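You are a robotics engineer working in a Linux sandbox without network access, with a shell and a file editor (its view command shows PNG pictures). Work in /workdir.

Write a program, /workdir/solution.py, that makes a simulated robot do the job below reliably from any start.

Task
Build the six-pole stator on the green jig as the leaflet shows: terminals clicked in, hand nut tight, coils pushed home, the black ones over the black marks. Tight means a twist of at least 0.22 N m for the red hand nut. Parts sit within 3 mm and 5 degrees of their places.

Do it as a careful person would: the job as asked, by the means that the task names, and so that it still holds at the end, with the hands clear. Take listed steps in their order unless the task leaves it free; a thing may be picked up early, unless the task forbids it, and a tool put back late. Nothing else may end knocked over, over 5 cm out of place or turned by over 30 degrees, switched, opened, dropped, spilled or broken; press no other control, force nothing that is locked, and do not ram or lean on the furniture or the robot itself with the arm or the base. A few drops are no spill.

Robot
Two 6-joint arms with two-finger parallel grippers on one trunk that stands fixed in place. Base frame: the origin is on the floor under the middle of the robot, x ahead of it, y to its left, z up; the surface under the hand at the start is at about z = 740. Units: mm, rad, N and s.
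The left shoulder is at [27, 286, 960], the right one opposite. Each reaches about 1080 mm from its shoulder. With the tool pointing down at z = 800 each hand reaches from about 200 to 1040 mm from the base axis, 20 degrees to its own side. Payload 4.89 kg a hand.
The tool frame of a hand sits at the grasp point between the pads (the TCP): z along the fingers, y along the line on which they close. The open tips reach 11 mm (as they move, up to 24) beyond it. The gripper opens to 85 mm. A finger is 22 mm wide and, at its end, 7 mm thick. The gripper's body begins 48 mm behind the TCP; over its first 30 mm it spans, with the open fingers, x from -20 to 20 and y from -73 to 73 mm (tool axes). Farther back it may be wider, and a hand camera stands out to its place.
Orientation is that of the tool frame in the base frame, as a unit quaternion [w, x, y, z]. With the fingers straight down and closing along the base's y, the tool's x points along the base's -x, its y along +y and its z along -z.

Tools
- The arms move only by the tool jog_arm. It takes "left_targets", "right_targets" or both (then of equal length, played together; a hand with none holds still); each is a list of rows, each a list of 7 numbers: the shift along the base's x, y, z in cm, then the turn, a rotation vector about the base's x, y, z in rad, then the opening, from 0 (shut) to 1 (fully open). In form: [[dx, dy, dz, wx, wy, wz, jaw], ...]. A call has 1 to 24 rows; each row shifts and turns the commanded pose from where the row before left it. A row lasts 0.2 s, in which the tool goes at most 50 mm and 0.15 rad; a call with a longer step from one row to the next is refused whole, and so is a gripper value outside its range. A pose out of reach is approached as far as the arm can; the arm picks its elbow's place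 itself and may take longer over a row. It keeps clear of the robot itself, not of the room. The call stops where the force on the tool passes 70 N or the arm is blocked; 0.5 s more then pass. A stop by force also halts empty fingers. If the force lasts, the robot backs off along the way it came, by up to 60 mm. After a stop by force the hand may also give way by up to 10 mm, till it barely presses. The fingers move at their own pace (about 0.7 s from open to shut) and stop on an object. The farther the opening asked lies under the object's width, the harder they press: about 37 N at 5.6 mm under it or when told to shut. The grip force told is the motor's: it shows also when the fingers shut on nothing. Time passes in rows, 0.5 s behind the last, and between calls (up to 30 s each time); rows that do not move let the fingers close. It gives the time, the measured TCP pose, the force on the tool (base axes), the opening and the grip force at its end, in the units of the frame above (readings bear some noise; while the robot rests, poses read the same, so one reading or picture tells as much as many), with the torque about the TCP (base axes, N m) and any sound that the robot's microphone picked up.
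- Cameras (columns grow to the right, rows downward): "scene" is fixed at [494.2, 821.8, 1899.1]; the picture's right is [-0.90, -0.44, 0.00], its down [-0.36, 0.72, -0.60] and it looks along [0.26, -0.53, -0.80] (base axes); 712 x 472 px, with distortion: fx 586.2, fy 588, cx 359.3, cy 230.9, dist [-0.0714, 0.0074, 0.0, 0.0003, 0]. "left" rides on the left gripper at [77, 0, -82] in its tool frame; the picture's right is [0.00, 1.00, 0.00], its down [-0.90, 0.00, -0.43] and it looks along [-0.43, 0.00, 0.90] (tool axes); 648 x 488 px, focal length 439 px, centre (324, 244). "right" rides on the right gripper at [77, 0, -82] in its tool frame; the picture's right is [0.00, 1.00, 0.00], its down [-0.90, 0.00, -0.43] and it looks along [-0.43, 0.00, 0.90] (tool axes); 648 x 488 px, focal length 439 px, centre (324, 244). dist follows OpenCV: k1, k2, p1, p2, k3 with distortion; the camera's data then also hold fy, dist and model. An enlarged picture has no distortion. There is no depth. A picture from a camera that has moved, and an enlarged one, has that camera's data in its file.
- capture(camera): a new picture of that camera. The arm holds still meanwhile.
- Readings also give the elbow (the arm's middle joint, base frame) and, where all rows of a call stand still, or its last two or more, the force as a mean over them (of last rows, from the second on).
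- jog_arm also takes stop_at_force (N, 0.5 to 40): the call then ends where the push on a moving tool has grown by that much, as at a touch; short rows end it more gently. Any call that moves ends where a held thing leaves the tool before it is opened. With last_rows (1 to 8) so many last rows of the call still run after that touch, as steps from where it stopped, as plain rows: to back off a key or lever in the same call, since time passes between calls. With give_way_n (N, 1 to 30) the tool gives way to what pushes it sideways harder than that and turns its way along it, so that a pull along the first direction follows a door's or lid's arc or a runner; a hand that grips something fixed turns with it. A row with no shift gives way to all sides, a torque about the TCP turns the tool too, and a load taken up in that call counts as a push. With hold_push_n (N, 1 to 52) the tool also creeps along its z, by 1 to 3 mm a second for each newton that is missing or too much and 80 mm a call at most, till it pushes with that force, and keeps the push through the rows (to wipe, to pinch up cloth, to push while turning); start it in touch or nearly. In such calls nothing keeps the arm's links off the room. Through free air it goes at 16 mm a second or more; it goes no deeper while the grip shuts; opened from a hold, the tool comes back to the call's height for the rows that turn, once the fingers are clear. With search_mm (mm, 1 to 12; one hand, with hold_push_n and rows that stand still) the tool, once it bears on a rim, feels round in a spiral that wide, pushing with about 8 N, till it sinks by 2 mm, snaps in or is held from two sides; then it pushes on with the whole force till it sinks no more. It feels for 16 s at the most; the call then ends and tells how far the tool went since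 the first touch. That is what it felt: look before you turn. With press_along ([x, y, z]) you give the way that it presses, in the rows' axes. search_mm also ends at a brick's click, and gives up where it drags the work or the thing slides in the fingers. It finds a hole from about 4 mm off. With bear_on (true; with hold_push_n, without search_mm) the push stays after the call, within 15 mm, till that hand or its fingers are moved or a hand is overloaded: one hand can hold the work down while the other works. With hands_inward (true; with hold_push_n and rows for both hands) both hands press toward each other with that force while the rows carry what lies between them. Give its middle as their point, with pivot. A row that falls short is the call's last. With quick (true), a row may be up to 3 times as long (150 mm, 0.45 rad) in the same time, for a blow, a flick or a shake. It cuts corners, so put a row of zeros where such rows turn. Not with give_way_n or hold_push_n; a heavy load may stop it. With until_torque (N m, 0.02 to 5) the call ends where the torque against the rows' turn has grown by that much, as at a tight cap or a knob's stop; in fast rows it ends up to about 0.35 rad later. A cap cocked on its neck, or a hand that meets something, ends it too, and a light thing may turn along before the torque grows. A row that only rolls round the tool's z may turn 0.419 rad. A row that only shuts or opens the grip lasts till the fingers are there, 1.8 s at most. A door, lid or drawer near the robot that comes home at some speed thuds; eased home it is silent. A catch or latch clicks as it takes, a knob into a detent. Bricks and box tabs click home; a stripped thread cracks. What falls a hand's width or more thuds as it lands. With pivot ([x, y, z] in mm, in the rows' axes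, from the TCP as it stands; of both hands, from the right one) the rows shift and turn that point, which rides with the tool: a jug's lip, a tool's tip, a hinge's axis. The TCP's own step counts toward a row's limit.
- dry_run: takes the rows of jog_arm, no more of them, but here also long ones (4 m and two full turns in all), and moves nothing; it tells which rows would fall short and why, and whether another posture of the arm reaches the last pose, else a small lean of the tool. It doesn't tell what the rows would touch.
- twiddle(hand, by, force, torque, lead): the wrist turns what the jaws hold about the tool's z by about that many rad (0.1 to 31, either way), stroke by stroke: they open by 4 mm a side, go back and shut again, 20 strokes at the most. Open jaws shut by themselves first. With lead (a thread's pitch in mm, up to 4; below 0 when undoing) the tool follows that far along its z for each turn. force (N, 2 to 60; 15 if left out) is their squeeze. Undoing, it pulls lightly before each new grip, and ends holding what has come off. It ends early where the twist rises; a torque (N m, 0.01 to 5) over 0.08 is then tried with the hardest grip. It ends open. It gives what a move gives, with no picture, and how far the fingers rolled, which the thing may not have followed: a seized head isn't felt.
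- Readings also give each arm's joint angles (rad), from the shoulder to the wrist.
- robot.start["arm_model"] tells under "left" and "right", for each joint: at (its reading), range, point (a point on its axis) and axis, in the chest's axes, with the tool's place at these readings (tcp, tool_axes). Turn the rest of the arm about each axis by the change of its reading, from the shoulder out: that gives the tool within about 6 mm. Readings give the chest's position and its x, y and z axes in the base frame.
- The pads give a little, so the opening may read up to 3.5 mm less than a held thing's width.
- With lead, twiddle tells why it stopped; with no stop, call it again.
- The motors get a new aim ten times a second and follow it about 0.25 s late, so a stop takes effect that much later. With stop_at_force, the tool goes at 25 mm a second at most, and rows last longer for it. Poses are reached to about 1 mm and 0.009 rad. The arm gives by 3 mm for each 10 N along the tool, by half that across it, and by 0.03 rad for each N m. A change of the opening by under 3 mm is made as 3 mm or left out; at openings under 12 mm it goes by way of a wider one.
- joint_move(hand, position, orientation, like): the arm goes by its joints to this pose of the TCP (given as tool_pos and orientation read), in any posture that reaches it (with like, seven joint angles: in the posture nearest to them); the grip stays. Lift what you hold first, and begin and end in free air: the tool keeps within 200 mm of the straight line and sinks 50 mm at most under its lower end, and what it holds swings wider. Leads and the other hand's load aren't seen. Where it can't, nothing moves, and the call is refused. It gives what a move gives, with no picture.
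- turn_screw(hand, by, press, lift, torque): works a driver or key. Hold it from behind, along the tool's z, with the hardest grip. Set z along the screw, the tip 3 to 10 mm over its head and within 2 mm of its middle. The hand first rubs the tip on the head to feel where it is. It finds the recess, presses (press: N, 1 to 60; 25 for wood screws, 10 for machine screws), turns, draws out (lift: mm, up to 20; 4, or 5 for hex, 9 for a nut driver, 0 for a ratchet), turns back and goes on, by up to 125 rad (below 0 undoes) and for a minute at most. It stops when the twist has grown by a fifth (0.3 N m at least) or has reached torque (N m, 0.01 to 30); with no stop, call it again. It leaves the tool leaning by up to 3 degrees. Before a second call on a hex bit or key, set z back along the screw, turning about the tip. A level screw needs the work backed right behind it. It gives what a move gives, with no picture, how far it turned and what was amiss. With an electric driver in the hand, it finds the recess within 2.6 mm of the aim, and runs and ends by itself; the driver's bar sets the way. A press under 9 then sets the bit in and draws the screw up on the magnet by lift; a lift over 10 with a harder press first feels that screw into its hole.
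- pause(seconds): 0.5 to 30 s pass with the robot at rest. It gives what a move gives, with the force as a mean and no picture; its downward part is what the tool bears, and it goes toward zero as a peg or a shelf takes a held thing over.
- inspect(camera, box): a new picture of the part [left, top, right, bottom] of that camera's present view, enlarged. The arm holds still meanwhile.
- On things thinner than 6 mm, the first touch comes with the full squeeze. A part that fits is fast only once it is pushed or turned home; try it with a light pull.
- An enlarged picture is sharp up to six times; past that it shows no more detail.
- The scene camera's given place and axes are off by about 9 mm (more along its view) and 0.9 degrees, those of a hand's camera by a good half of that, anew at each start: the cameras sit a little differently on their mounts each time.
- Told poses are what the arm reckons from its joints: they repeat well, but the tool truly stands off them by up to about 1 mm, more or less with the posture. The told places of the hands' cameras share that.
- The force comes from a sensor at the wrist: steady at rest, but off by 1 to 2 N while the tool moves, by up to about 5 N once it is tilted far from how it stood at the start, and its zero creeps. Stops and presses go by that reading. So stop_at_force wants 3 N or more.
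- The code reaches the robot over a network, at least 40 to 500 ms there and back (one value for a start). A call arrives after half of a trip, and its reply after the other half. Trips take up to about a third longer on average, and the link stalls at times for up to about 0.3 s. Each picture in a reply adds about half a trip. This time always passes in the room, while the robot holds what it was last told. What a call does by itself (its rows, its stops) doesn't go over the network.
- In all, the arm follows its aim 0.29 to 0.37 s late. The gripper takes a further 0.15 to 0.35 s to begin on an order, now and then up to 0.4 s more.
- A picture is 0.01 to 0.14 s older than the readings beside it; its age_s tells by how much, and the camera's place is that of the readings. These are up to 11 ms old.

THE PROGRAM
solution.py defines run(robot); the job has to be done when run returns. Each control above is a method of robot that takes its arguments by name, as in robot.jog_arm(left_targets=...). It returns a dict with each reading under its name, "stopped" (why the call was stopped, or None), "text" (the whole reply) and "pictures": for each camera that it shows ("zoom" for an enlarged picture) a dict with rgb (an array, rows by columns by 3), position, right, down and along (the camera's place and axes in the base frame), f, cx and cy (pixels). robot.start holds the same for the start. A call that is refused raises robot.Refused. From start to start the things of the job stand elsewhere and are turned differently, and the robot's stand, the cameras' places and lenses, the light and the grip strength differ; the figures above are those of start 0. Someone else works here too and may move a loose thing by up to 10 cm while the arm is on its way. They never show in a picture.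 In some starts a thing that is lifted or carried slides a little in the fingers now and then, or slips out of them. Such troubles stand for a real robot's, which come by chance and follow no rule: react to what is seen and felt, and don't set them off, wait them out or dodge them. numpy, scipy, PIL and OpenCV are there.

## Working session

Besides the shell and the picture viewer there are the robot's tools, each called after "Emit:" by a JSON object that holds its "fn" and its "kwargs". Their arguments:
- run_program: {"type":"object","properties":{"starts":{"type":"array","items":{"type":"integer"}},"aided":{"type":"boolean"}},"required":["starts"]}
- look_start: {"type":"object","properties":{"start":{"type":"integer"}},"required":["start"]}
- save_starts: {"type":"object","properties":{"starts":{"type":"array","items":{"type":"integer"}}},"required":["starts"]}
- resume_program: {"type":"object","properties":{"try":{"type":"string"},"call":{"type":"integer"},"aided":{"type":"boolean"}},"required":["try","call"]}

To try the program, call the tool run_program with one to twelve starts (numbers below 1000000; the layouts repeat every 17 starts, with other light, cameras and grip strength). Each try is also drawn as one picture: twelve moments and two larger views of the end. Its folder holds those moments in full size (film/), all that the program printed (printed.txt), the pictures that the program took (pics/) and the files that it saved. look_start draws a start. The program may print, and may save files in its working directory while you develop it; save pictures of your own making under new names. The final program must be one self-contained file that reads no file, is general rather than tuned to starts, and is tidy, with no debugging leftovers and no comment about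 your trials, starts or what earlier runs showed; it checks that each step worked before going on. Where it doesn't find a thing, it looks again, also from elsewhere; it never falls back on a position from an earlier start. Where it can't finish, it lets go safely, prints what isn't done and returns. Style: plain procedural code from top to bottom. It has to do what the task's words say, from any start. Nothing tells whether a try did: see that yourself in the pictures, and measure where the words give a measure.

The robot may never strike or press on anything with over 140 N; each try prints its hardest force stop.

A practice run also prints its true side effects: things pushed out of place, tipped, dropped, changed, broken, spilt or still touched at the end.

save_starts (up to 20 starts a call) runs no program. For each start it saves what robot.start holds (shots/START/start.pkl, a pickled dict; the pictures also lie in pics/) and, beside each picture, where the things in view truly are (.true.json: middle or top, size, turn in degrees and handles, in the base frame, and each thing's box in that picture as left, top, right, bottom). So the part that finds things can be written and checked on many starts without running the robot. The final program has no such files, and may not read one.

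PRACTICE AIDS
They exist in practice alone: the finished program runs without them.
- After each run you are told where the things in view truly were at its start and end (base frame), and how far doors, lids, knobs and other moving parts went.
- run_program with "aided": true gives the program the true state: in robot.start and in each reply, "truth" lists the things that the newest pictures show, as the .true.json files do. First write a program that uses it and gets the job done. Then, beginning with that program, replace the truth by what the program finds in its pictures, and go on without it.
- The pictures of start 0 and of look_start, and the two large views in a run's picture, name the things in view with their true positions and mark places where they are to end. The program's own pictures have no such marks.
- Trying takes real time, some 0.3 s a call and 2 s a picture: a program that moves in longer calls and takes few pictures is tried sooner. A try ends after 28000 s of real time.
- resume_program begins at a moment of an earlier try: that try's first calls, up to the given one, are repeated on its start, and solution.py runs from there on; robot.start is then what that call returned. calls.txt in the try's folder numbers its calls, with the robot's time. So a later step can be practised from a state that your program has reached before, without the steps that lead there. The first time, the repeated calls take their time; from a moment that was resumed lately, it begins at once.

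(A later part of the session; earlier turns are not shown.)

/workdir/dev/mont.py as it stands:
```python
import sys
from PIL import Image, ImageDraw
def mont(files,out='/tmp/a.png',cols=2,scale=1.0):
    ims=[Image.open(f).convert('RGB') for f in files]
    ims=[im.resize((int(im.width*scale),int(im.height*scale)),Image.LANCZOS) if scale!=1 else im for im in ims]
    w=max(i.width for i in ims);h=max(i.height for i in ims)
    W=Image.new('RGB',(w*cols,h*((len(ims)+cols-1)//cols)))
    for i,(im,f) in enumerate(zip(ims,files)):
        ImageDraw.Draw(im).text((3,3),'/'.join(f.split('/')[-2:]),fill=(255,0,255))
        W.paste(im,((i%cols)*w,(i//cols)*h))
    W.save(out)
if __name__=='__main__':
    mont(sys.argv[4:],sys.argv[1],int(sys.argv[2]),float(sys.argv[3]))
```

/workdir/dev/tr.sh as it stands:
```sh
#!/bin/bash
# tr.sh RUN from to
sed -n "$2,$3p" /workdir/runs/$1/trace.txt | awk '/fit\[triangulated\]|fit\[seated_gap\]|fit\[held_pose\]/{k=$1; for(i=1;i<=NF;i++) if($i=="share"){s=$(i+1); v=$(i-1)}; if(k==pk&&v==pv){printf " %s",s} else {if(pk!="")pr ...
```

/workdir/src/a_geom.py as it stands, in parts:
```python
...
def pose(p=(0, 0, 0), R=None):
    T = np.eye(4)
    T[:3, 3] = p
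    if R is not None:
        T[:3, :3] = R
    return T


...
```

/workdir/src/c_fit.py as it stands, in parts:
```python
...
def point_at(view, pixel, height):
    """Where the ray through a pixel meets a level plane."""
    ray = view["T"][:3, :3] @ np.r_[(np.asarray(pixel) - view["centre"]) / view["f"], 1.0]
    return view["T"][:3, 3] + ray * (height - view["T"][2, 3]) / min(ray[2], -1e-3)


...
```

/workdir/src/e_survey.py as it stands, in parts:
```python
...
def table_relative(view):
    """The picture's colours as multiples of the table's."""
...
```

View /tmp/a.png

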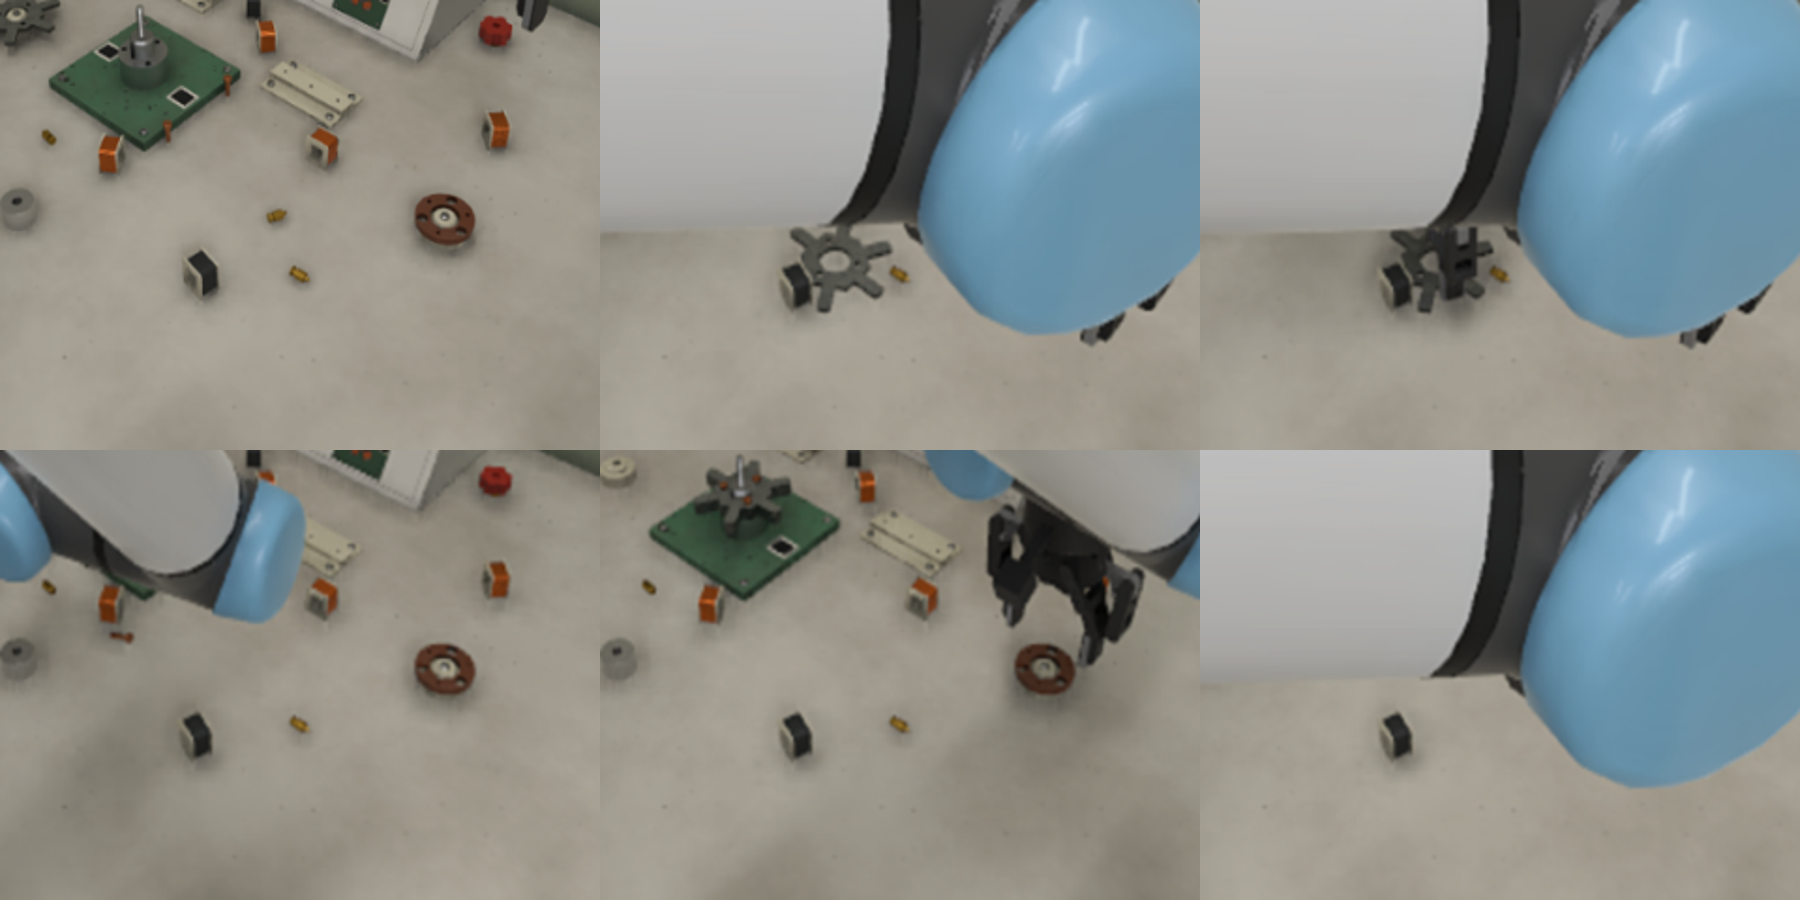

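```bash
cd /workdir; ls runs/023_start1/pics/*.png | sort -t/ -k4 -n | tail -48 | xargs -n1 basename | tr '\n' ' '; python3 dev/mont.py /tmp/a.png 7 0.42 $(ls runs/023_start1/pics/*.png | sort -t/ -k4 -n | tail -46)
```

```text
571_zoom.png 573_zoom.png 577_zoom.png 579_left.png 581_left.png 583_left.png 585_left.png 587_left.png 589_left.png 591_left.png 594_left.png 596_left.png 598_left.png 601_right.png 603_right.png 605_right.png 607_right.png 610_left.png 612_left.png 614_left.png 616_left.png 618_left.png 620_left.png 622_left.png 624_left.png 626_left.png 630_right.png 631_zoom.png 633_zoom.png 636_left.png 637_zoom.png 639_zoom.png 641_left.png 644_right.png 646_right.png 648_right.png 650_right.png 653_left.png 656_right.png 658_right.png 661_right.png 663_right.png 665_right.png 667_right.png 670_left.png 673_right.png 675_right.png 677_right.png 
```

View /tmp/a.png

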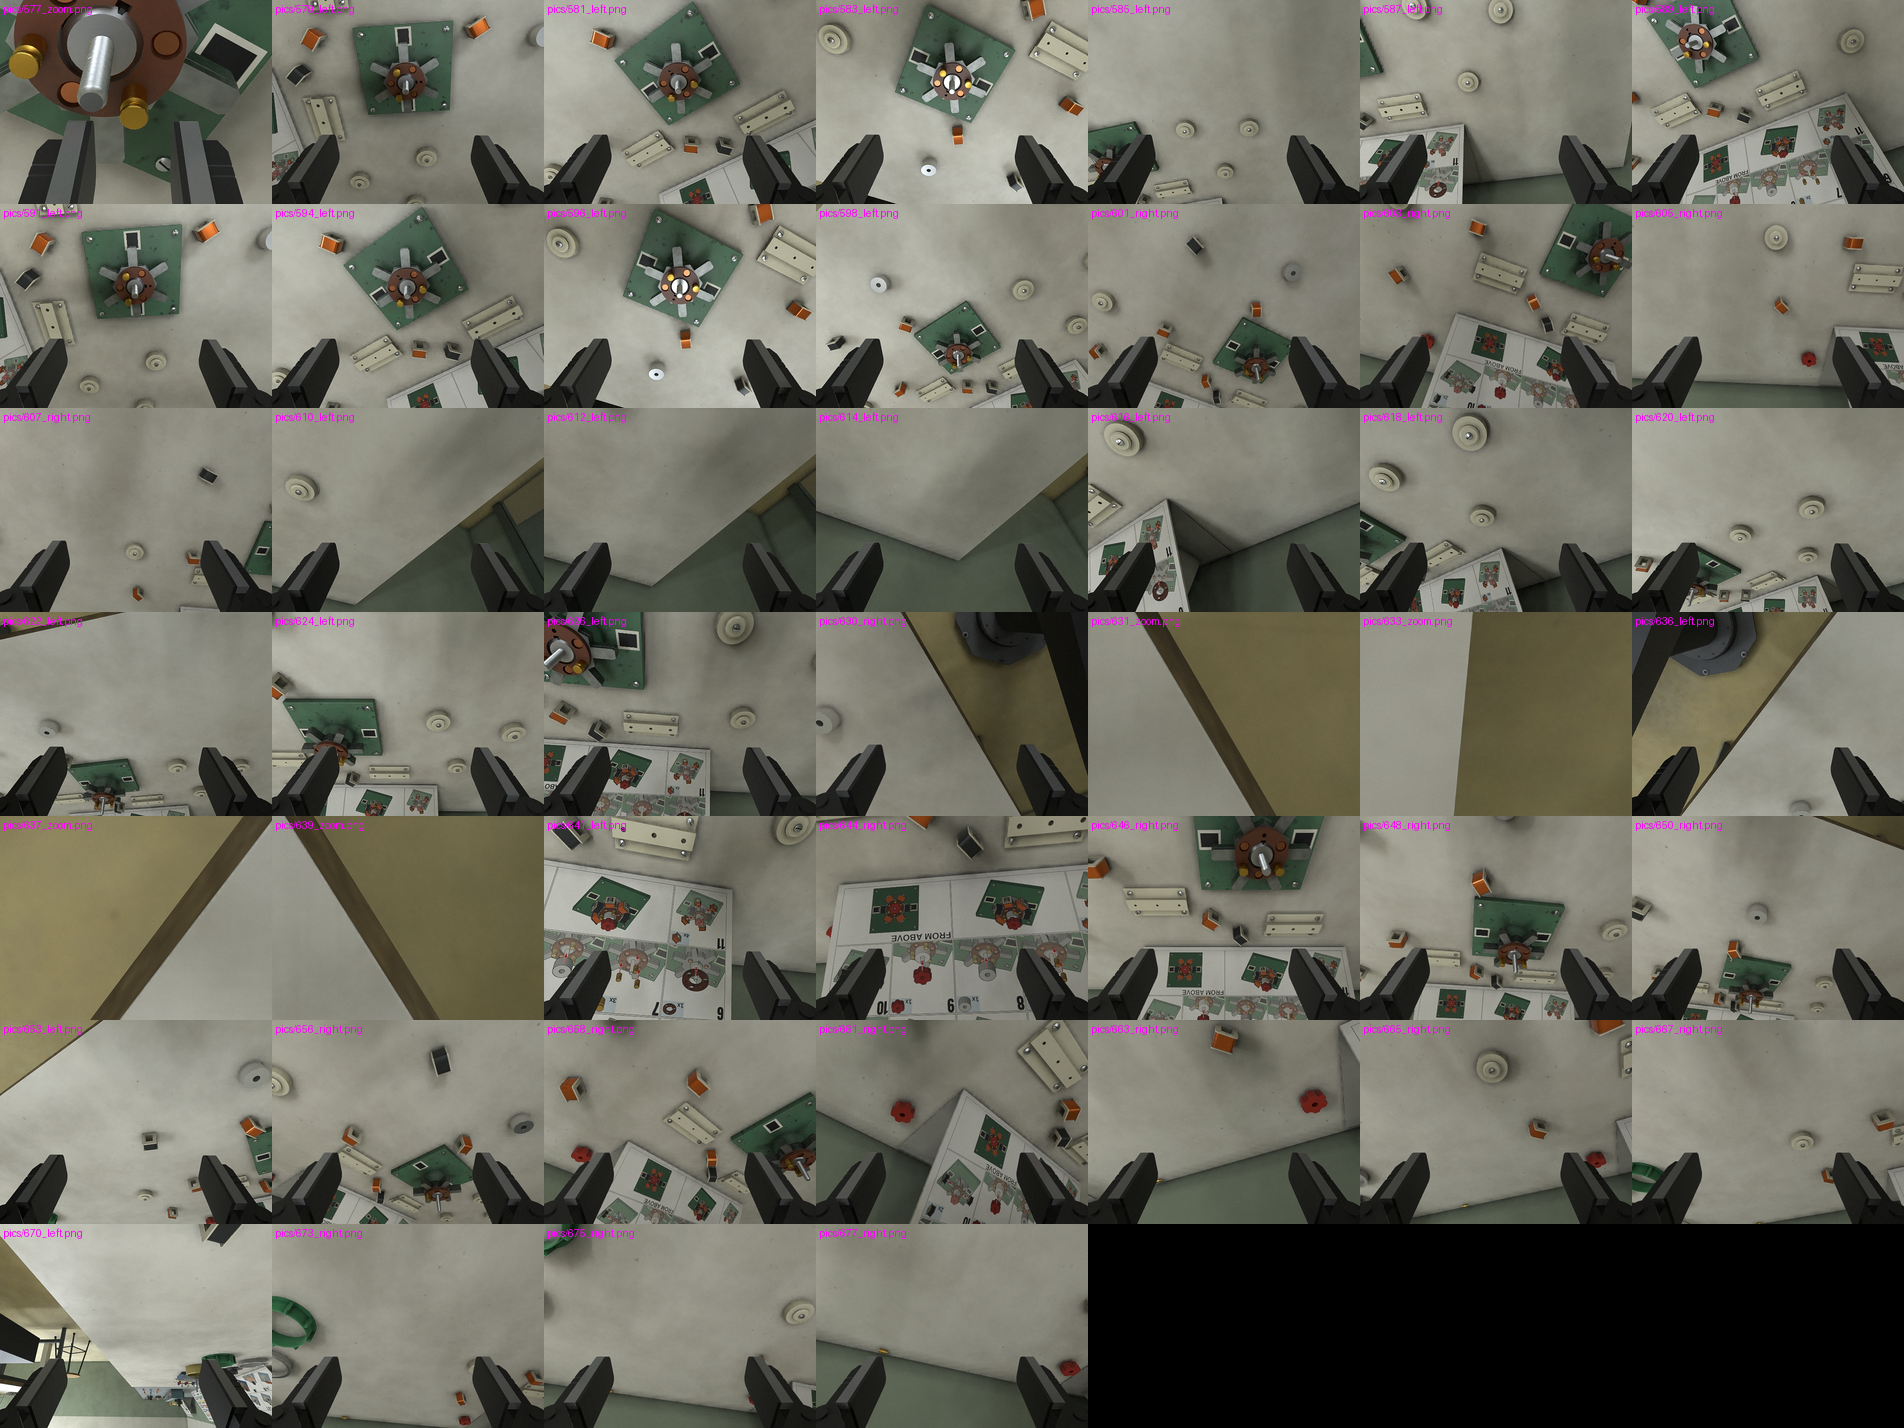

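```bash
cd /workdir; dev/tr.sh 023_start16 735 860 200; cat runs/023_start1/pics/677_right.json
```

```text
   fit[triangulated] v175 0.67 0.58 0.57 0.63 0.69 0.52 0.43 0.53 0.40 0.39 0.44
 < examine <terminal [710.7  -3.8 761.7] up[ 0.5  -0.    0.86] s1.00 rise-0.53> cpu7
 < best_move (<left w8.8 o21.8 c2.8 tilt30 tool[704. -15. 784.] G[ 0.   0.  35.2]>, <left w8.8 o21.8 c0.0 tilt0 tool[650.  49. 831.] G[ 0.   0.  35.2]>) cpu1
 ! plan <terminal [710.7  -3.8 761.7] up[ 0.5  -0.    0.86] s1.00 rise-0.53> rel [ 40. -53. -19.] build pl/0454.pkl
 > pick_up <terminal [710.7  -3.8 761.7] up[ 0.5  -0.    0.86] s1.00 rise-0.53> <left w8.8 o21.8 c2.8 tilt30 tool[704. -15. 784.] G[ 0.   0.  35.2]> t=1229.9 call=454
 < pick_up False cpu0
 > search terminal [710.68  -3.84 761.72] t=1246.3 call=457
  > stray_on_work terminal t=1246.3 call=457
   strays 177 []
  < stray_on_work None cpu1
  > examine <terminal [710.6  -2.1 757.5] up[ 1.  0. -0.] s0.81 rise0.00> t=1277.3 call=468
   fit[triangulated] v184 0.42 0.60 0.92 0.61 0.65 0.53 0.62 0.61 0.57 0.39 0.54 0.35 0.52 0.41
  < examine None cpu6
 < search None cpu14
 > search terminal t=1324.4 call=485
  > stray_on_work terminal t=1339.7 call=492
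   strays 193 []
  < stray_on_work None cpu1
  > examine <terminal [734.   -8.7 757.5] up[1. 0. 0.] s0.64 rise0.00> t=1360.8 call=500
   fit[triangulated] v199 0.37 0.31 0.27 0.29 0.15 0.29 0.25 0.32 0.20 0.26
  < examine None cpu5
  > examine <terminal [718.2 650.3 745.5] up[ 1. -0.  0.] s0.56 rise0.00> t=1406.0 call=519
  < examine None cpu2
  > examine <terminal [666.5 648.1 745.5] up[ 1. -0.  0.] s0.42 rise0.00> t=1415.0 call=524
  < examine None cpu2
 < search None cpu41
 > examine <terminal [710.3  -2.1 757.5] up[ 1.  0. -0.] s0.83 rise0.00> t=1530.3 call=578
   fit[triangulated] v237 0.42 0.59 0.56 0.89 0.65 0.62 0.60 0.53 0.41 0.57 0.54 0.50 0.42
 < examine None cpu6
 > search terminal t=1540.8 call=583
  > examine <terminal [708.9  -7.2 762.6] up[-0.  0. -1.] s0.65 rise0.00> t=1560.7 call=590
   fit[triangulated] v243 0.47 0.41 0.41 0.41 0.76 0.49 0.92 0.68 0.58 0.55 0.59 0.69 0.45 0.75 0.54 0.37
  < examine None cpu7
  > stray_on_work terminal t=1575.0 call=596
   strays 244 []
  < stray_on_work None cpu1
  > examine <terminal [734.   -7.8 757.5] up[ 1.  0. -0.] s0.61 rise0.00> t=1608.2 call=606
   fit[triangulated] v250 0.31 0.30 0.23 0.29 0.27 0.26 0.24 0.21 0.28
  < examine None cpu4
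  > examine <terminal [580.  647.9 745.5] up[1. 0. 0.] s0.47 rise0.00> t=1653.3 call=625
  < examine None cpu2
  > examine <terminal [705.6 650.1 745.5] up[ 1. -0. -0.] s0.44 rise0.00> t=1662.7 call=630
  < examine None cpu2
  > examine <terminal [665.1 648.  745.5] up[ 1. -0. -0.] s0.44 rise0.00> t=1672.4 call=635
  < examine None cpu2
 < search None cpu47
< do_step False cpu117
{"position": [753.5, -609.5, 983.2], "right": [-0.3434, 0.9392, -0.0065], "down": [0.6907, 0.2571, 0.676], "along": [0.6364, 0.2276, -0.7369], "f": 438.7, "cx": 324.0, "cy": 244.0, "age_s": 0.014}
```

```bash
cd /workdir; python3 dev/sum.py runs/023_start6/ runs/023_start15/ | grep -v "stops so far" | grep -v "build pl/" | cut -c1-170
```

```text
== runs/023_start6/ Not done: pack, rivet, rivet, rivet, plate, terminal, terminal, terminal, collar, nut, black coil, black coil, copper coil, copper coil, copper coil, 
 L87 [1:pack] ! dropping pack [33.  5. 99.]
 L97 [1:pack] < seated_gap None cpu0
 L104 [1:pack] < seated_gap None cpu0
 L112 [1:pack] < seated_gap None cpu0
 L119 [1:pack] < seated_gap None cpu0
 L120 [1:pack] < finish False cpu1
 L121 [1:pack] > search pack [803.84   3.55 879.86] t=270.1 call=108
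 L129 [1:pack] < stray_on_work <pack [928.   40.2 755.6] up[ 0.18 -0.15  0.97] s1.00 rise0.00> cpu50
 L148 [1:pack] < best_nudge None cpu16
 L149 [1:pack] ! plan <pack [928.   40.2 755.6] up[ 0.18 -0.15  0.97] s1.00 rise0.00> rel [157.  41. -26.] None pl/0120.pkl
 L213 [2:pack] < best_nudge None cpu14
 L214 [2:pack] ! plan <pack [927.9  40.2 755.7] up[ 0.18 -0.15  0.97] s1.00 rise0.00> rel [157.  41. -25.] None pl/0149.pkl
 L237 [2:pack] < best_nudge None cpu14
 L238 [2:pack] ! plan <pack [927.9  40.2 755.9] up[ 0.18 -0.15  0.97] s1.00 rise0.00> rel [157.  41. -25.] None pl/0154.pkl
 L261 [2:pack] < best_nudge None cpu15
 L262 [2:pack] ! plan <pack [928.1  40.2 755.3] up[ 0.18 -0.16  0.97] s1.00 rise0.00> rel [157.  41. -26.] None pl/0159.pkl
 L285 [2:pack] < best_nudge None cpu15
 L286 [2:pack] ! plan <pack [928.4  40.  755.1] up[ 0.18 -0.16  0.97] s1.00 rise0.00> rel [158.  41. -26.] None pl/0164.pkl
 L309 [2:pack] < best_nudge None cpu15
 L310 [2:pack] ! plan <pack [928.2  40.2 755.3] up[ 0.18 -0.16  0.97] s1.00 rise0.00> rel [157.  41. -26.] None pl/0169.pkl
 L333 [2:pack] < best_nudge None cpu14
 L334 [2:pack] ! plan <pack [928.3  40.1 755.2] up[ 0.18 -0.16  0.97] s1.00 rise0.00> rel [158.  41. -26.] None pl/0174.pkl
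 L357 [2:pack] < best_nudge None cpu13
 L358 [2:pack] ! plan <pack [927.9  40.2 755.8] up[ 0.18 -0.15  0.97] s1.00 rise0.00> rel [157.  41. -25.] None pl/0179.pkl
 L381 [2:pack] < best_nudge None cpu14
 L382 [2:pack] ! plan <pack [927.8  40.1 755.9] up[ 0.18 -0.15  0.97] s1.00 rise0.00> rel [157.  41. -25.] None pl/0184.pkl
 L405 [2:pack] < best_nudge None cpu14
 L406 [2:pack] ! plan <pack [927.8  40.1 755.7] up[ 0.18 -0.15  0.97] s1.00 rise0.00> rel [157.  41. -25.] None pl/0189.pkl
 L429 [2:pack] < best_nudge None cpu15
 L430 [2:pack] ! plan <pack [928.2  40.1 755.2] up[ 0.18 -0.16  0.97] s1.00 rise0.00> rel [157.  41. -26.] None pl/0194.pkl
 L453 [2:pack] < best_nudge None cpu14
 L454 [2:pack] ! plan <pack [927.8  40.2 755.5] up[ 0.18 -0.15  0.97] s1.00 rise0.00> rel [157.  41. -26.] None pl/0199.pkl
 L477 [2:pack] < best_nudge None cpu14
 L478 [2:pack] ! plan <pack [928.   40.3 755.2] up[ 0.18 -0.16  0.97] s1.00 rise0.00> rel [157.  41. -26.] None pl/0204.pkl
 L501 [2:pack] < best_nudge None cpu13
 L502 [2:pack] ! plan <pack [927.9  40.2 755.7] up[ 0.18 -0.15  0.97] s1.00 rise0.00> rel [157.  41. -25.] None pl/0209.pkl
 L525 [2:pack] < best_nudge None cpu15
 L526 [2:pack] ! plan <pack [928.3  40.  755.3] up[ 0.18 -0.16  0.97] s1.00 rise0.00> rel [158.  41. -26.] None pl/0214.pkl
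 L527 [2:pack] < do_step False cpu239
== runs/023_start15/ Not done: rivet, plate, terminal, terminal, terminal, collar, nut, black coil, black coil, copper coil, copper coil, copper coil, copper coil
 L128 [2:pack] ! dropping pack [ 50. -12.  99.]
 L131 [2:pack] > search pack [821.82 138.11 879.47] t=283.8 call=120
 L137 [2:pack] < stray_on_work <pack [935.2 126.1 755.9] up[-0.16 -0.18  0.97] s1.00 rise-0.17> cpu65
 L156 [2:pack] < best_nudge {} cpu7
 L157 [2:pack] ! plan <pack [935.2 126.1 755.9] up[-0.16 -0.18  0.97] s1.00 rise-0.17> rel [164. -24. -25.] nudge pl/0131.pkl
 L158 [2:pack] > nudge <pack [935.2 126.1 755.9] up[-0.16 -0.18  0.97] s1.00 rise-0.17> {} t=339.1 call=131
 L163 [2:pack] > search pack [923.2  105.35 755.91] t=372.4 call=136
 L166 [2:pack] < examine None cpu6
 L174 [2:pack] < stray_on_work <pack [932.9 121.5 756.1] up[-0.16 -0.19  0.97] s1.00 rise-0.08> cpu58
 L235 [3:rivet] < pick_up False cpu0
 L236 [3:rivet] > search rivet [891.28 196.47 753.16] t=533.9 call=190
 L246 [3:rivet] < stray_on_work <rivet [887.8 186.4 744.7] up[ 0.99 -0.    0.15] s1.00 rise-0.00> cpu12
 L343 [4:rivet] ! dropping rivet [23. 31. 99.]
 L344 [4:rivet] #265 jog_arm left pos[794.0, 181.4, 898.7] open 17.9 None heard: thud
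 L346 [4:rivet] > search rivet [794.95 182.09 879.18] t=719.4 call=266
 L356 [4:rivet] < stray_on_work <rivet [806.2 152.9 756.7] up[ 0.99 -0.    0.15] s1.00 rise-0.72> cpu19
 L375 [4:rivet] < best_nudge {} cpu51
 L376 [4:rivet] ! plan <rivet [806.2 152.9 756.7] up[ 0.99 -0.    0.15] s1.00 rise-0.72> rel [ 35.   3. -24.] nudge pl/0279.pk
 L377 [4:rivet] > nudge <rivet [806.2 152.9 756.7] up[ 0.99 -0.    0.15] s1.00 rise-0.72> {} t=770.8 call=279
 L382 [4:rivet] > search rivet [794.17 173.67 756.73] t=824.2 call=284
 L391 [4:rivet] < stray_on_work <rivet [803.9 153.9 756.7] up[ 0.99 -0.    0.15] s1.00 rise0.25> cpu18
 L410 [4:rivet] < best_nudge None cpu48
 L411 [4:rivet] ! plan <rivet [803.9 153.9 756.7] up[ 0.99 -0.    0.15] s1.00 rise0.25> rel [ 33.   4. -24.] None pl/0299.pkl
 L523 [5:rivet] < best_nudge None cpu46
 L524 [5:rivet] ! plan <rivet [803.7 154.  756.7] up[ 0.99 -0.    0.15] s1.00 rise-0.67> rel [ 32.   4. -24.] None pl/0363.pkl
 L548 [5:rivet] < best_nudge None cpu45
 L549 [5:rivet] ! plan <rivet [803.8 154.1 756.7] up[ 0.99 -0.    0.15] s1.00 rise-0.70> rel [ 32.   4. -24.] None pl/0370.pkl
 L573 [5:rivet] < best_nudge None cpu41
 L574 [5:rivet] ! plan <rivet [803.6 154.1 756.7] up[ 0.99 -0.    0.15] s1.00 rise-0.53> rel [ 32.   4. -24.] None pl/0377.pkl
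 L598 [5:rivet] < best_nudge None cpu40
 L599 [5:rivet] ! plan <rivet [803.6 154.  756.7] up[ 0.99 -0.    0.15] s1.00 rise-1.05> rel [ 32.   4. -24.] None pl/0384.pkl
 L624 [5:rivet] < best_nudge None cpu45
 L625 [5:rivet] ! plan <rivet [803.8 154.1 756.7] up[0.99 0.   0.15] s1.00 rise-0.63> rel [ 32.   4. -24.] None pl/0391.pkl
 L649 [5:rivet] < best_nudge None cpu40
 L650 [5:rivet] ! plan <rivet [803.7 154.1 756.7] up[0.99 0.   0.15] s1.00 rise-0.73> rel [ 32.   4. -24.] None pl/0398.pkl
 L675 [5:rivet] < best_nudge None cpu41
 L676 [5:rivet] ! plan <rivet [803.7 154.2 756.7] up[0.99 0.   0.15] s1.00 rise-0.73> rel [ 32.   4. -24.] None pl/0405.pkl
 L700 [5:rivet] < best_nudge None cpu48
 L701 [5:rivet] ! plan <rivet [803.8 154.  756.7] up[0.99 0.   0.15] s1.00 rise-0.72> rel [ 32.   4. -24.] None pl/0412.pkl
 L726 [5:rivet] < best_nudge None cpu41
 L727 [5:rivet] ! plan <rivet [804.  154.  756.7] up[ 0.99 -0.    0.15] s1.00 rise-0.75> rel [ 33.   4. -24.] None pl/0419.pkl
 L752 [5:rivet] < best_nudge None cpu44
 L753 [5:rivet] ! plan <rivet [804.  154.  756.7] up[ 0.99 -0.    0.15] s1.00 rise-0.75> rel [ 33.   4. -24.] None pl/0426.pkl
 L777 [5:rivet] < best_nudge None cpu41
 L778 [5:rivet] ! plan <rivet [803.7 154.  756.7] up[ 0.99 -0.    0.15] s1.00 rise-0.70> rel [ 32.   4. -24.] None pl/0433.pkl
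 L802 [5:rivet] < best_nudge None cpu42
 L803 [5:rivet] ! plan <rivet [803.9 154.  756.7] up[ 0.99 -0.    0.15] s1.00 rise-0.85> rel [ 32.   4. -24.] None pl/0440.pkl
 L827 [5:rivet] < best_nudge None cpu42
 L828 [5:rivet] ! plan <rivet [803.6 154.1 756.7] up[ 0.99 -0.    0.15] s1.00 rise-0.81> rel [ 32.   4. -24.] None pl/0447.pkl
 L852 [5:rivet] < best_nudge None cpu44
 L853 [5:rivet] ! plan <rivet [803.8 153.9 756.7] up[ 0.99 -0.    0.15] s1.00 rise-0.82> rel [ 32.   4. -24.] None pl/0454.pkl
 L854 [5:rivet] < do_step False cpu671
```

```bash
cd /workdir; ls runs/023_start16/ov | tr '\n' ' ' | tail -c 300; python3 dev/mont.py /tmp/a.png 3 0.9 runs/023_start16/ov/{174,175,183,184,236,237}.jpg; ls runs/023_start6/ov | tr '\n' ' '; ls runs/023_start15/ov | tr '\n' ' '
```

```text
jpg 141.jpg 142.jpg 143.jpg 144.jpg 145.jpg 146.jpg 147.jpg 148.jpg 149.jpg 150.jpg 155.jpg 156.jpg 161.jpg 162.jpg 164.jpg 165.jpg 166.jpg 167.jpg 168.jpg 169.jpg 174.jpg 175.jpg 183.jpg 184.jpg 198.jpg 199.jpg 207.jpg 210.jpg 236.jpg 237.jpg 242.jpg 243.jpg 249.jpg 250.jpg 258.jpg 261.jpg 264.jpg 027.jpg 028.jpg 030.jpg 031.jpg 032.jpg 037.jpg 038.jpg 040.jpg 041.jpg 042.jpg 043.jpg 048.jpg 049.jpg 051.jpg 052.jpg 054.jpg 055.jpg 056.jpg 061.jpg 062.jpg 064.jpg 065.jpg 067.jpg 068.jpg 070.jpg 071.jpg 073.jpg 074.jpg 076.jpg 077.jpg 079.jpg 080.jpg 082.jpg 083.jpg 085.jpg 086.jpg 088.jpg 089.jpg 091.jpg 092.jpg 094.jpg 095.jpg 097.jpg 098.jpg 100.jpg 101.jpg 027.jpg 028.jpg 030.jpg 031.jpg 032.jpg 037.jpg 038.jpg 040.jpg 041.jpg 042.jpg 047.jpg 048.jpg 054.jpg 055.jpg 060.jpg 061.jpg 066.jpg 067.jpg 069.jpg 070.jpg 071.jpg 076.jpg 077.jpg 083.jpg 084.jpg 086.jpg 088.jpg 089.jpg 091.jpg 092.jpg 093.jpg 094.jpg 095.jpg 096.jpg 101.jpg 102.jpg 108.jpg 109.jpg 114.jpg 115.jpg 117.jpg 118.jpg 120.jpg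 122.jpg 123.jpg 125.jpg 126.jpg 127.jpg 128.jpg 129.jpg 130.jpg 135.jpg 136.jpg 138.jpg 139.jpg 141.jpg 142.jpg 144.jpg 145.jpg 147.jpg 148.jpg 150.jpg 151.jpg 153.jpg 154.jpg 156.jpg 157.jpg 159.jpg 160.jpg 162.jpg 163.jpg 165.jpg 166.jpg 168.jpg 169.jpg 171.jpg 172.jpg 174.jpg 175.jpg 
```

View /tmp/a.png

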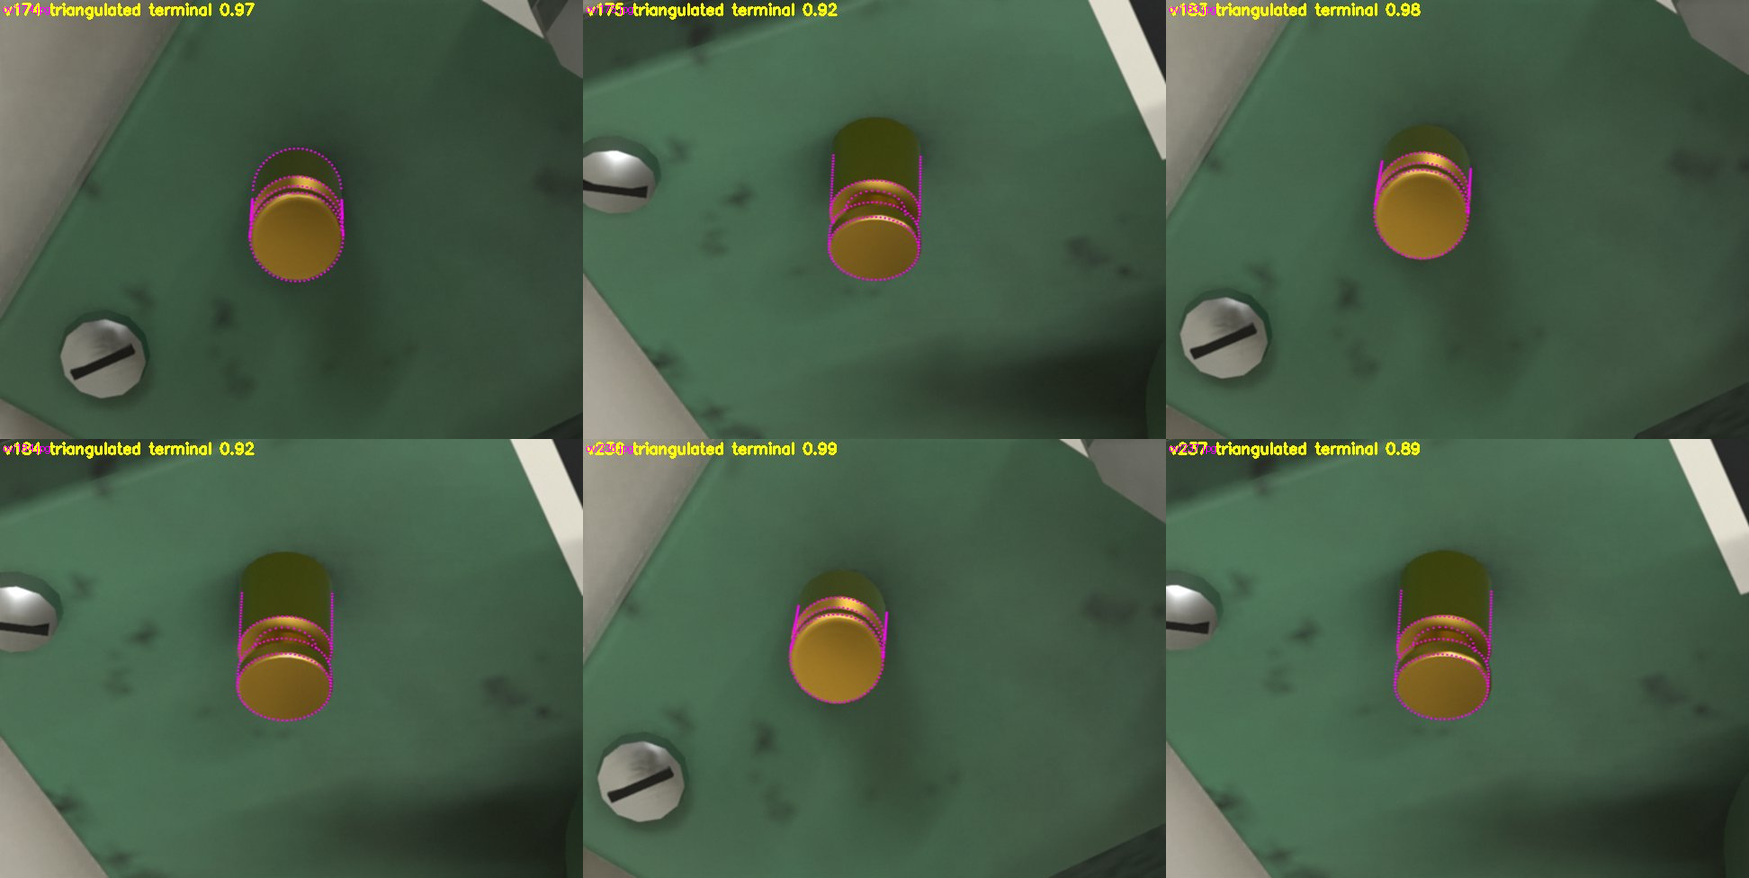

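```bash
cd /workdir; python3 dev/mont.py /tmp/a.png 3 0.9 runs/023_start6/ov/{048,049}.jpg $(ls runs/023_start6/pics/*left.png | sort -t/ -k4 -n | tail -2 | head -1) runs/023_start15/ov/{174,175}.jpg $(ls runs/023_start15/pics/*left.png | sort -t/ -k4 -n | tail -1); grep fixture runs/023_start6/trace.txt; dev/tr.sh 023_start15 375 392; dev/tr.sh 023_start15 156 190
```

```text
 fixture JIG [770.76  -1.1  781.11] r[ -0.  -0. -90.]
 fixture LEAFLET [968.95  53.17 741.33] r[0.  0.  0.6]
 fixture RACK [931.05  83.53 741.12] r[ 0. -0.  0.]
 fixture RACK [ 875.5  -151.39  740.8 ] r[-0.  -0.  -0.1]
 fixture PEDESTAL [770.83 328.58 741.11] r[0. 0. 0.]
 fixture PEDESTAL [740.89 183.68 741.11] r[0. 0. 0.]
 fixture PEDESTAL [890.91 243.62 741.11] r[0. 0. 0.]
 fixture PEDESTAL [ 805.02 -361.4   741.11] r[0. 0. 0.]
 < best_nudge {} cpu51
 ! plan <rivet [806.2 152.9 756.7] up[ 0.99 -0.    0.15] s1.00 rise-0.72> rel [ 35.   3. -24.] nudge pl/0279.pkl
 > nudge <rivet [806.2 152.9 756.7] up[ 0.99 -0.    0.15] s1.00 rise-0.72> {} t=770.8 call=279
  #282 right {'sf': 4.0} pos[782.6, 115.0, 769.2] F[-1.1, -1.3, 0.8] open 84.8 g0.1  
  #283 right {'sf': 10.0} pos[771.1, 135.3, 769.6] F[-1.1, -1.6, 0.2] open 84.8 g0.1  
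  #284 right {'sf': 15.0} pos[791.2, 100.1, 789.6] F[-1.5, -1.6, 0.3] open 84.8 g0.0  
 < nudge None cpu0
 > search rivet [794.17 173.67 756.73] t=824.2 call=284
  > stray_on_work rivet t=824.2 call=284
   strays 110 [array([ 32.,   5., -22.])]
   > examine <rivet [803.2 155.  759. ] up[-0.58  0.78 -0.22] s0.00 rise0.00> t=845.9 call=292
   fit[triangulated] v115 0.63 0.63 0.63 0.89
   < examine <rivet [803.9 153.9 756.7] up[ 0.99 -0.    0.15] s1.00 rise0.25> cpu3
  < stray_on_work <rivet [803.9 153.9 756.7] up[ 0.99 -0.    0.15] s1.00 rise0.25> cpu18
 < search <rivet [803.9 153.9 756.7] up[ 0.99 -0.    0.15] s1.00 rise0.25> cpu18
 < best_nudge {} cpu7
 ! plan <pack [935.2 126.1 755.9] up[-0.16 -0.18  0.97] s1.00 rise-0.17> rel [164. -24. -25.] nudge pl/0131.pkl
 > nudge <pack [935.2 126.1 755.9] up[-0.16 -0.18  0.97] s1.00 rise-0.17> {} t=339.1 call=131
  #134 left {'sf': 4.0} pos[924.5, 201.6, 752.7] F[-0.1, -0.6, -0.1] open 84.8 g0.0  
  #135 left {'sf': 10.0} pos[913.1, 180.9, 752.5] F[0.5, 0.2, -0.1] open 84.8 g0.0  
  #136 left {'sf': 15.0} pos[913.3, 181.1, 797.7] F[0.3, -0.2, -0.8] open 84.8 g0.0  
 < nudge None cpu0
 > search pack [923.2  105.35 755.91] t=372.4 call=136
  > examine <pack [931.8 122.2 757.3] up[ 0. -0.  1.] s0.43 rise0.00> t=389.1 call=142
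   fit[triangulated] v61 0.40
  < examine None cpu6
  > stray_on_work pack t=400.3 call=147
   strays 62 [array([162., -29., -25.]), array([154., -47., -11.])]
   > examine <pack [933.1 121.6 756.2] up[-0.16 -0.19  0.97] s0.00 rise0.00> t=418.1 call=153
   fit[triangulated] v67 0.93 0.93 0.93
   < examine <pack [932.9 121.5 756.1] up[-0.16 -0.19  0.97] s1.00 rise-0.08> cpu2
  < stray_on_work <pack [932.9 121.5 756.1] up[-0.16 -0.19  0.97] s1.00 rise-0.08> cpu58
 < search <pack [932.9 121.5 756.1] up[-0.16 -0.19  0.97] s1.00 rise-0.08> cpu70
 < best_move (<left w64.6 o77.6 c2.1 tilt14 tool[933. 125. 771.] G[ 0.   0.  17.6]>, <left w64.6 o77.6 c0.8 tilt0 tool[771. 150. 810.] G[ 0.   0.  17.6]>) cpu0
 > pick_up <pack [932.9 121.5 756.1] up[-0.16 -0.19  0.97] s1.00 rise-0.08> <left w64.6 o77.6 c2.1 tilt14 tool[933. 125. 771.] G[ 0.   0.  17.6]> t=458.8 call=158
  #161 left {'sf': 5.0} pos[932.7, 124.5, 770.9] F[0.7, 0.4, -0.3] open 78.0 g0.1  
  #162 left {} pos[932.7, 124.6, 770.9] F[0.5, 0.1, -0.1] open 64.7 g25.0  
  #163 left {'sf': 15.0} pos[932.5, 123.6, 800.9] F[0.2, 0.2, -2.3] open 64.7 g25.2  
 < pick_up True cpu0
   fit[held_pose] v69 0.91 0.92
    held v69 pack 0.92 slid [-0.1  0.1  0.3] [ 0.5  0.2 -0.3]
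   < true_grip [ 0.1  -0.12 17.86] r[  89.5 -156.    -0.8] cpu0
   #166 left {'sf': 6.0} pos[770.1, 149.9, 822.1] F[0.5, -0.5, -1.4] open 64.7 g24.8  
```

View /tmp/a.png

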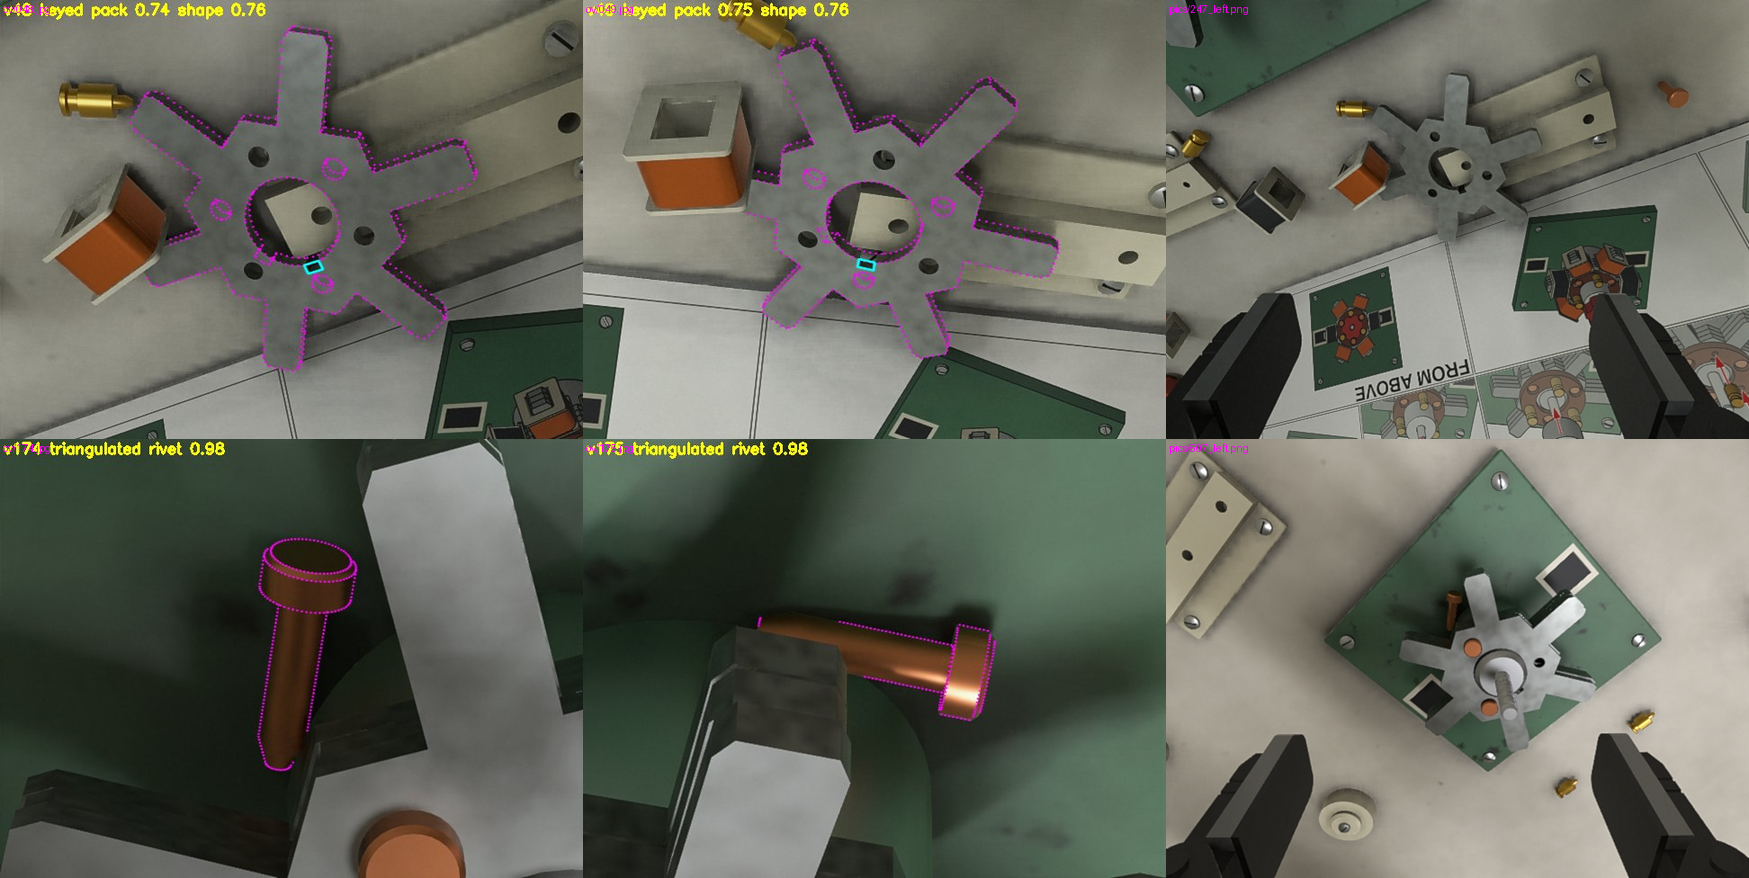

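```bash
cd /workdir; cat > dev/t_wall.py <<'P'
exec(open('/workdir/dev/lg.py').read())
import os
for s in range(17):
    d=sorted(glob.glob(f'/workdir/runs/0[12]*_start{s}'))
    d=[x for x in d if os.path.exists(x+'/st/00.pkl') and len(glob.glob(x+'/pics/*.png'))>40]
    if not d: print(s,'none'); continue
    d=d[-1]; st=pickle.load(open(d+'/st/00.pkl','rb'))
    pts=[]
    for f in sorted(glob.glob(d+'/pics/*.png'),key=lambda f:int(f.split('/')[-1].split('_')[0]))[:45]:
        if 'zoom' in f or 'scene' in f: continue
        p=json.load(open(f[:-3]+'json')); im=np.array(Image.open(f).convert('RGB'))
        v=dict(rgb=im,f=p['f'],centre=np.array([p['cx'],p['cy']])-.5,T=pose(p['position'],np.array([p['right'],p['down'],p['along']]).T))
        r,g,b=table_relative(v).transpose(2,0,1)
        m=(g>1.08*r)&(g>1.03*b)&(g<0.75)&(g>0.3)
        m=cv2.morphologyEx(m.astype(np.uint8),cv2.MORPH_OPEN,np.ones((5,5)))>0
        tab=(np.abs(g/r-1)<0.04)&(g>0.6)
        e=m[6:]&tab[:-6]
        for vv,uu in np.argwhere(e)[::7]:
            q=point_at(v,(uu,vv),st['table'])
            if q[0]>st['jig'][0,3]+150 and abs(q[1]-st['jig'][1,3])>280: pts.append(q)
    pts=np.array(pts)
    leaf=[T for n,T in st['fix'] if n=='LEAFLET']
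    far=max(st['parts'],key=lambda p:p['T'][0,3])
    print(s,'jig',st['jig'][:2,3].round(),'leaf',leaf[0][:2,3].round() if leaf else None,round(math.degrees(math.atan2(leaf[0][1,0],leaf[0][0,0]))) if leaf else None,'wall',np.percentile(pts[:,0],[25,50,75]).round() if len(pts) else None,len(pts),'far',far['kind'],far['T'][:2,3].round())
P
python3 dev/t_wall.py; cat dev/t_pl.py; cat dev/t_nudge.py
```

```text
0 jig [821. 101.] leaf [1041.  186.] -2 wall [1230. 1243. 1245.] 286 far black coil [1033. -147.]
1 jig [670.  -2.] leaf [893.  -2.] 0 wall [1082. 1085. 1087.] 316 far nut [ 987. -259.]
2 jig [719.  51.] leaf [934. -35.] -1 wall [1144. 1146. 1147.] 149 far black coil [ 881. -228.]
3 jig [669.   1.] leaf [900.   9.] 1 wall [1084. 1086. 1090.] 440 far collar [ 896. -318.]
4 jig [721.  49.] leaf [921. 108.] 0 wall [1137. 1139. 1141.] 225 far terminal [ 943. -149.]
5 jig [721. 151.] leaf [934. 205.] 4 wall [1136. 1139. 1141.] 221 far black coil [ 940. -147.]
6 jig [771.  -1.] leaf [969.  53.] 1 wall [1181. 1183. 1187.] 469 far nut [1045. -323.]
7 jig [819. 201.] leaf [1032.  231.] -2 wall [1230. 1233. 1235.] 424 far terminal [974. 117.]
8 jig [771. 101.] leaf [993. 102.] 0 wall [1196. 1197. 1199.] 76 far rivet [966. 459.]
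9 jig [620. 151.] leaf [845. 185.] 2 wall [1029. 1032. 1033.] 317 far rivet [813.  15.]
10 jig [820. 149.] leaf [1045.  131.] 0 wall [1229. 1231. 1233.] 301 far terminal [988.  64.]
11 jig [719. 199.] leaf [947. 171.] 0 wall [1120. 1126. 1145.] 380 far rivet [916.  79.]
12 jig [769.  99.] leaf [975.  77.] -2 wall [1183. 1187. 1192.] 331 far black coil [ 928. -175.]
13 jig [670.  50.] leaf [891.  56.] -1 wall [1097. 1098. 1100.] 198 far nut [ 932. -212.]
14 jig [671.  49.] leaf [880.  59.] -2 wall [1096. 1098. 1099.] 202 far rivet [ 850. -128.]
15 jig [771. 150.] leaf [997. 147.] -1 wall [1188. 1190. 1192.] 158 far rivet [910. 142.]
16 jig [671.  49.] leaf [871.  85.] 0 wall [1092. 1093. 1095.] 257 far rivet [895. 358.]
__name__='x'; exec(open('/workdir/dev/t_samples.py').read())
for f in sys.argv[1:]:
    st=loadstate(f); part=st['part']; cell['failed']=st['failed']; step=[x for x in steps()[len(cell['built']):] if x['kind']==part['kind']][0]
    t=time.time(); use,how=plan(part,step); print(f,use,describe(use,how),f'{time.time()-t:.0f}s')
__name__='x'; exec(open('/workdir/dev/t_samples.py').read())
n,kind,up={'t':(8,'terminal',X),'r':(4,'rivet',RIVET_UP)}[sys.argv[1]]
rng=np.random.default_rng(int(sys.argv[2]))
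for k in range(int(sys.argv[3])):
    loadstate(f'/workdir/runs/015_start{rng.choice([7,8,9,10,11,13,14,15,16])}/st/{n:02d}.pkl'); step=steps()[n]
    while 1:
        r=rng.uniform(34,52); a=rng.uniform(0,6.3); yaw=rng.uniform(0,6.3)
        T=resting(kind,up,yaw,place(cell['jig'],r*heading(a)+JIG_BASE*Z))
        if clearance(surroundings()[0],place(T,POINTS[kind])+0.5*Z,1)>0: break
    part=dict(kind=kind,T=T,rise=0,share=1); t=time.time(); use,how=plan(part,step); rel=middle_of(part)-cell['jig'][:3,3]
    ex=f"-> r{np.linalg.norm((rel+how['push'])[:2]):.0f}" if use=='nudge' else ''
    print(kind,f'r{r:.0f} a{math.degrees(a)%60:.0f} world{math.degrees(math.atan2(rel[1],rel[0])):.0f} radial{abs(T[:3,2]@unit(rel*[1,1,0])):.1f}',use,describe(use,how),ex,f'{time.time()-t:.0f}s',flush=True)
```

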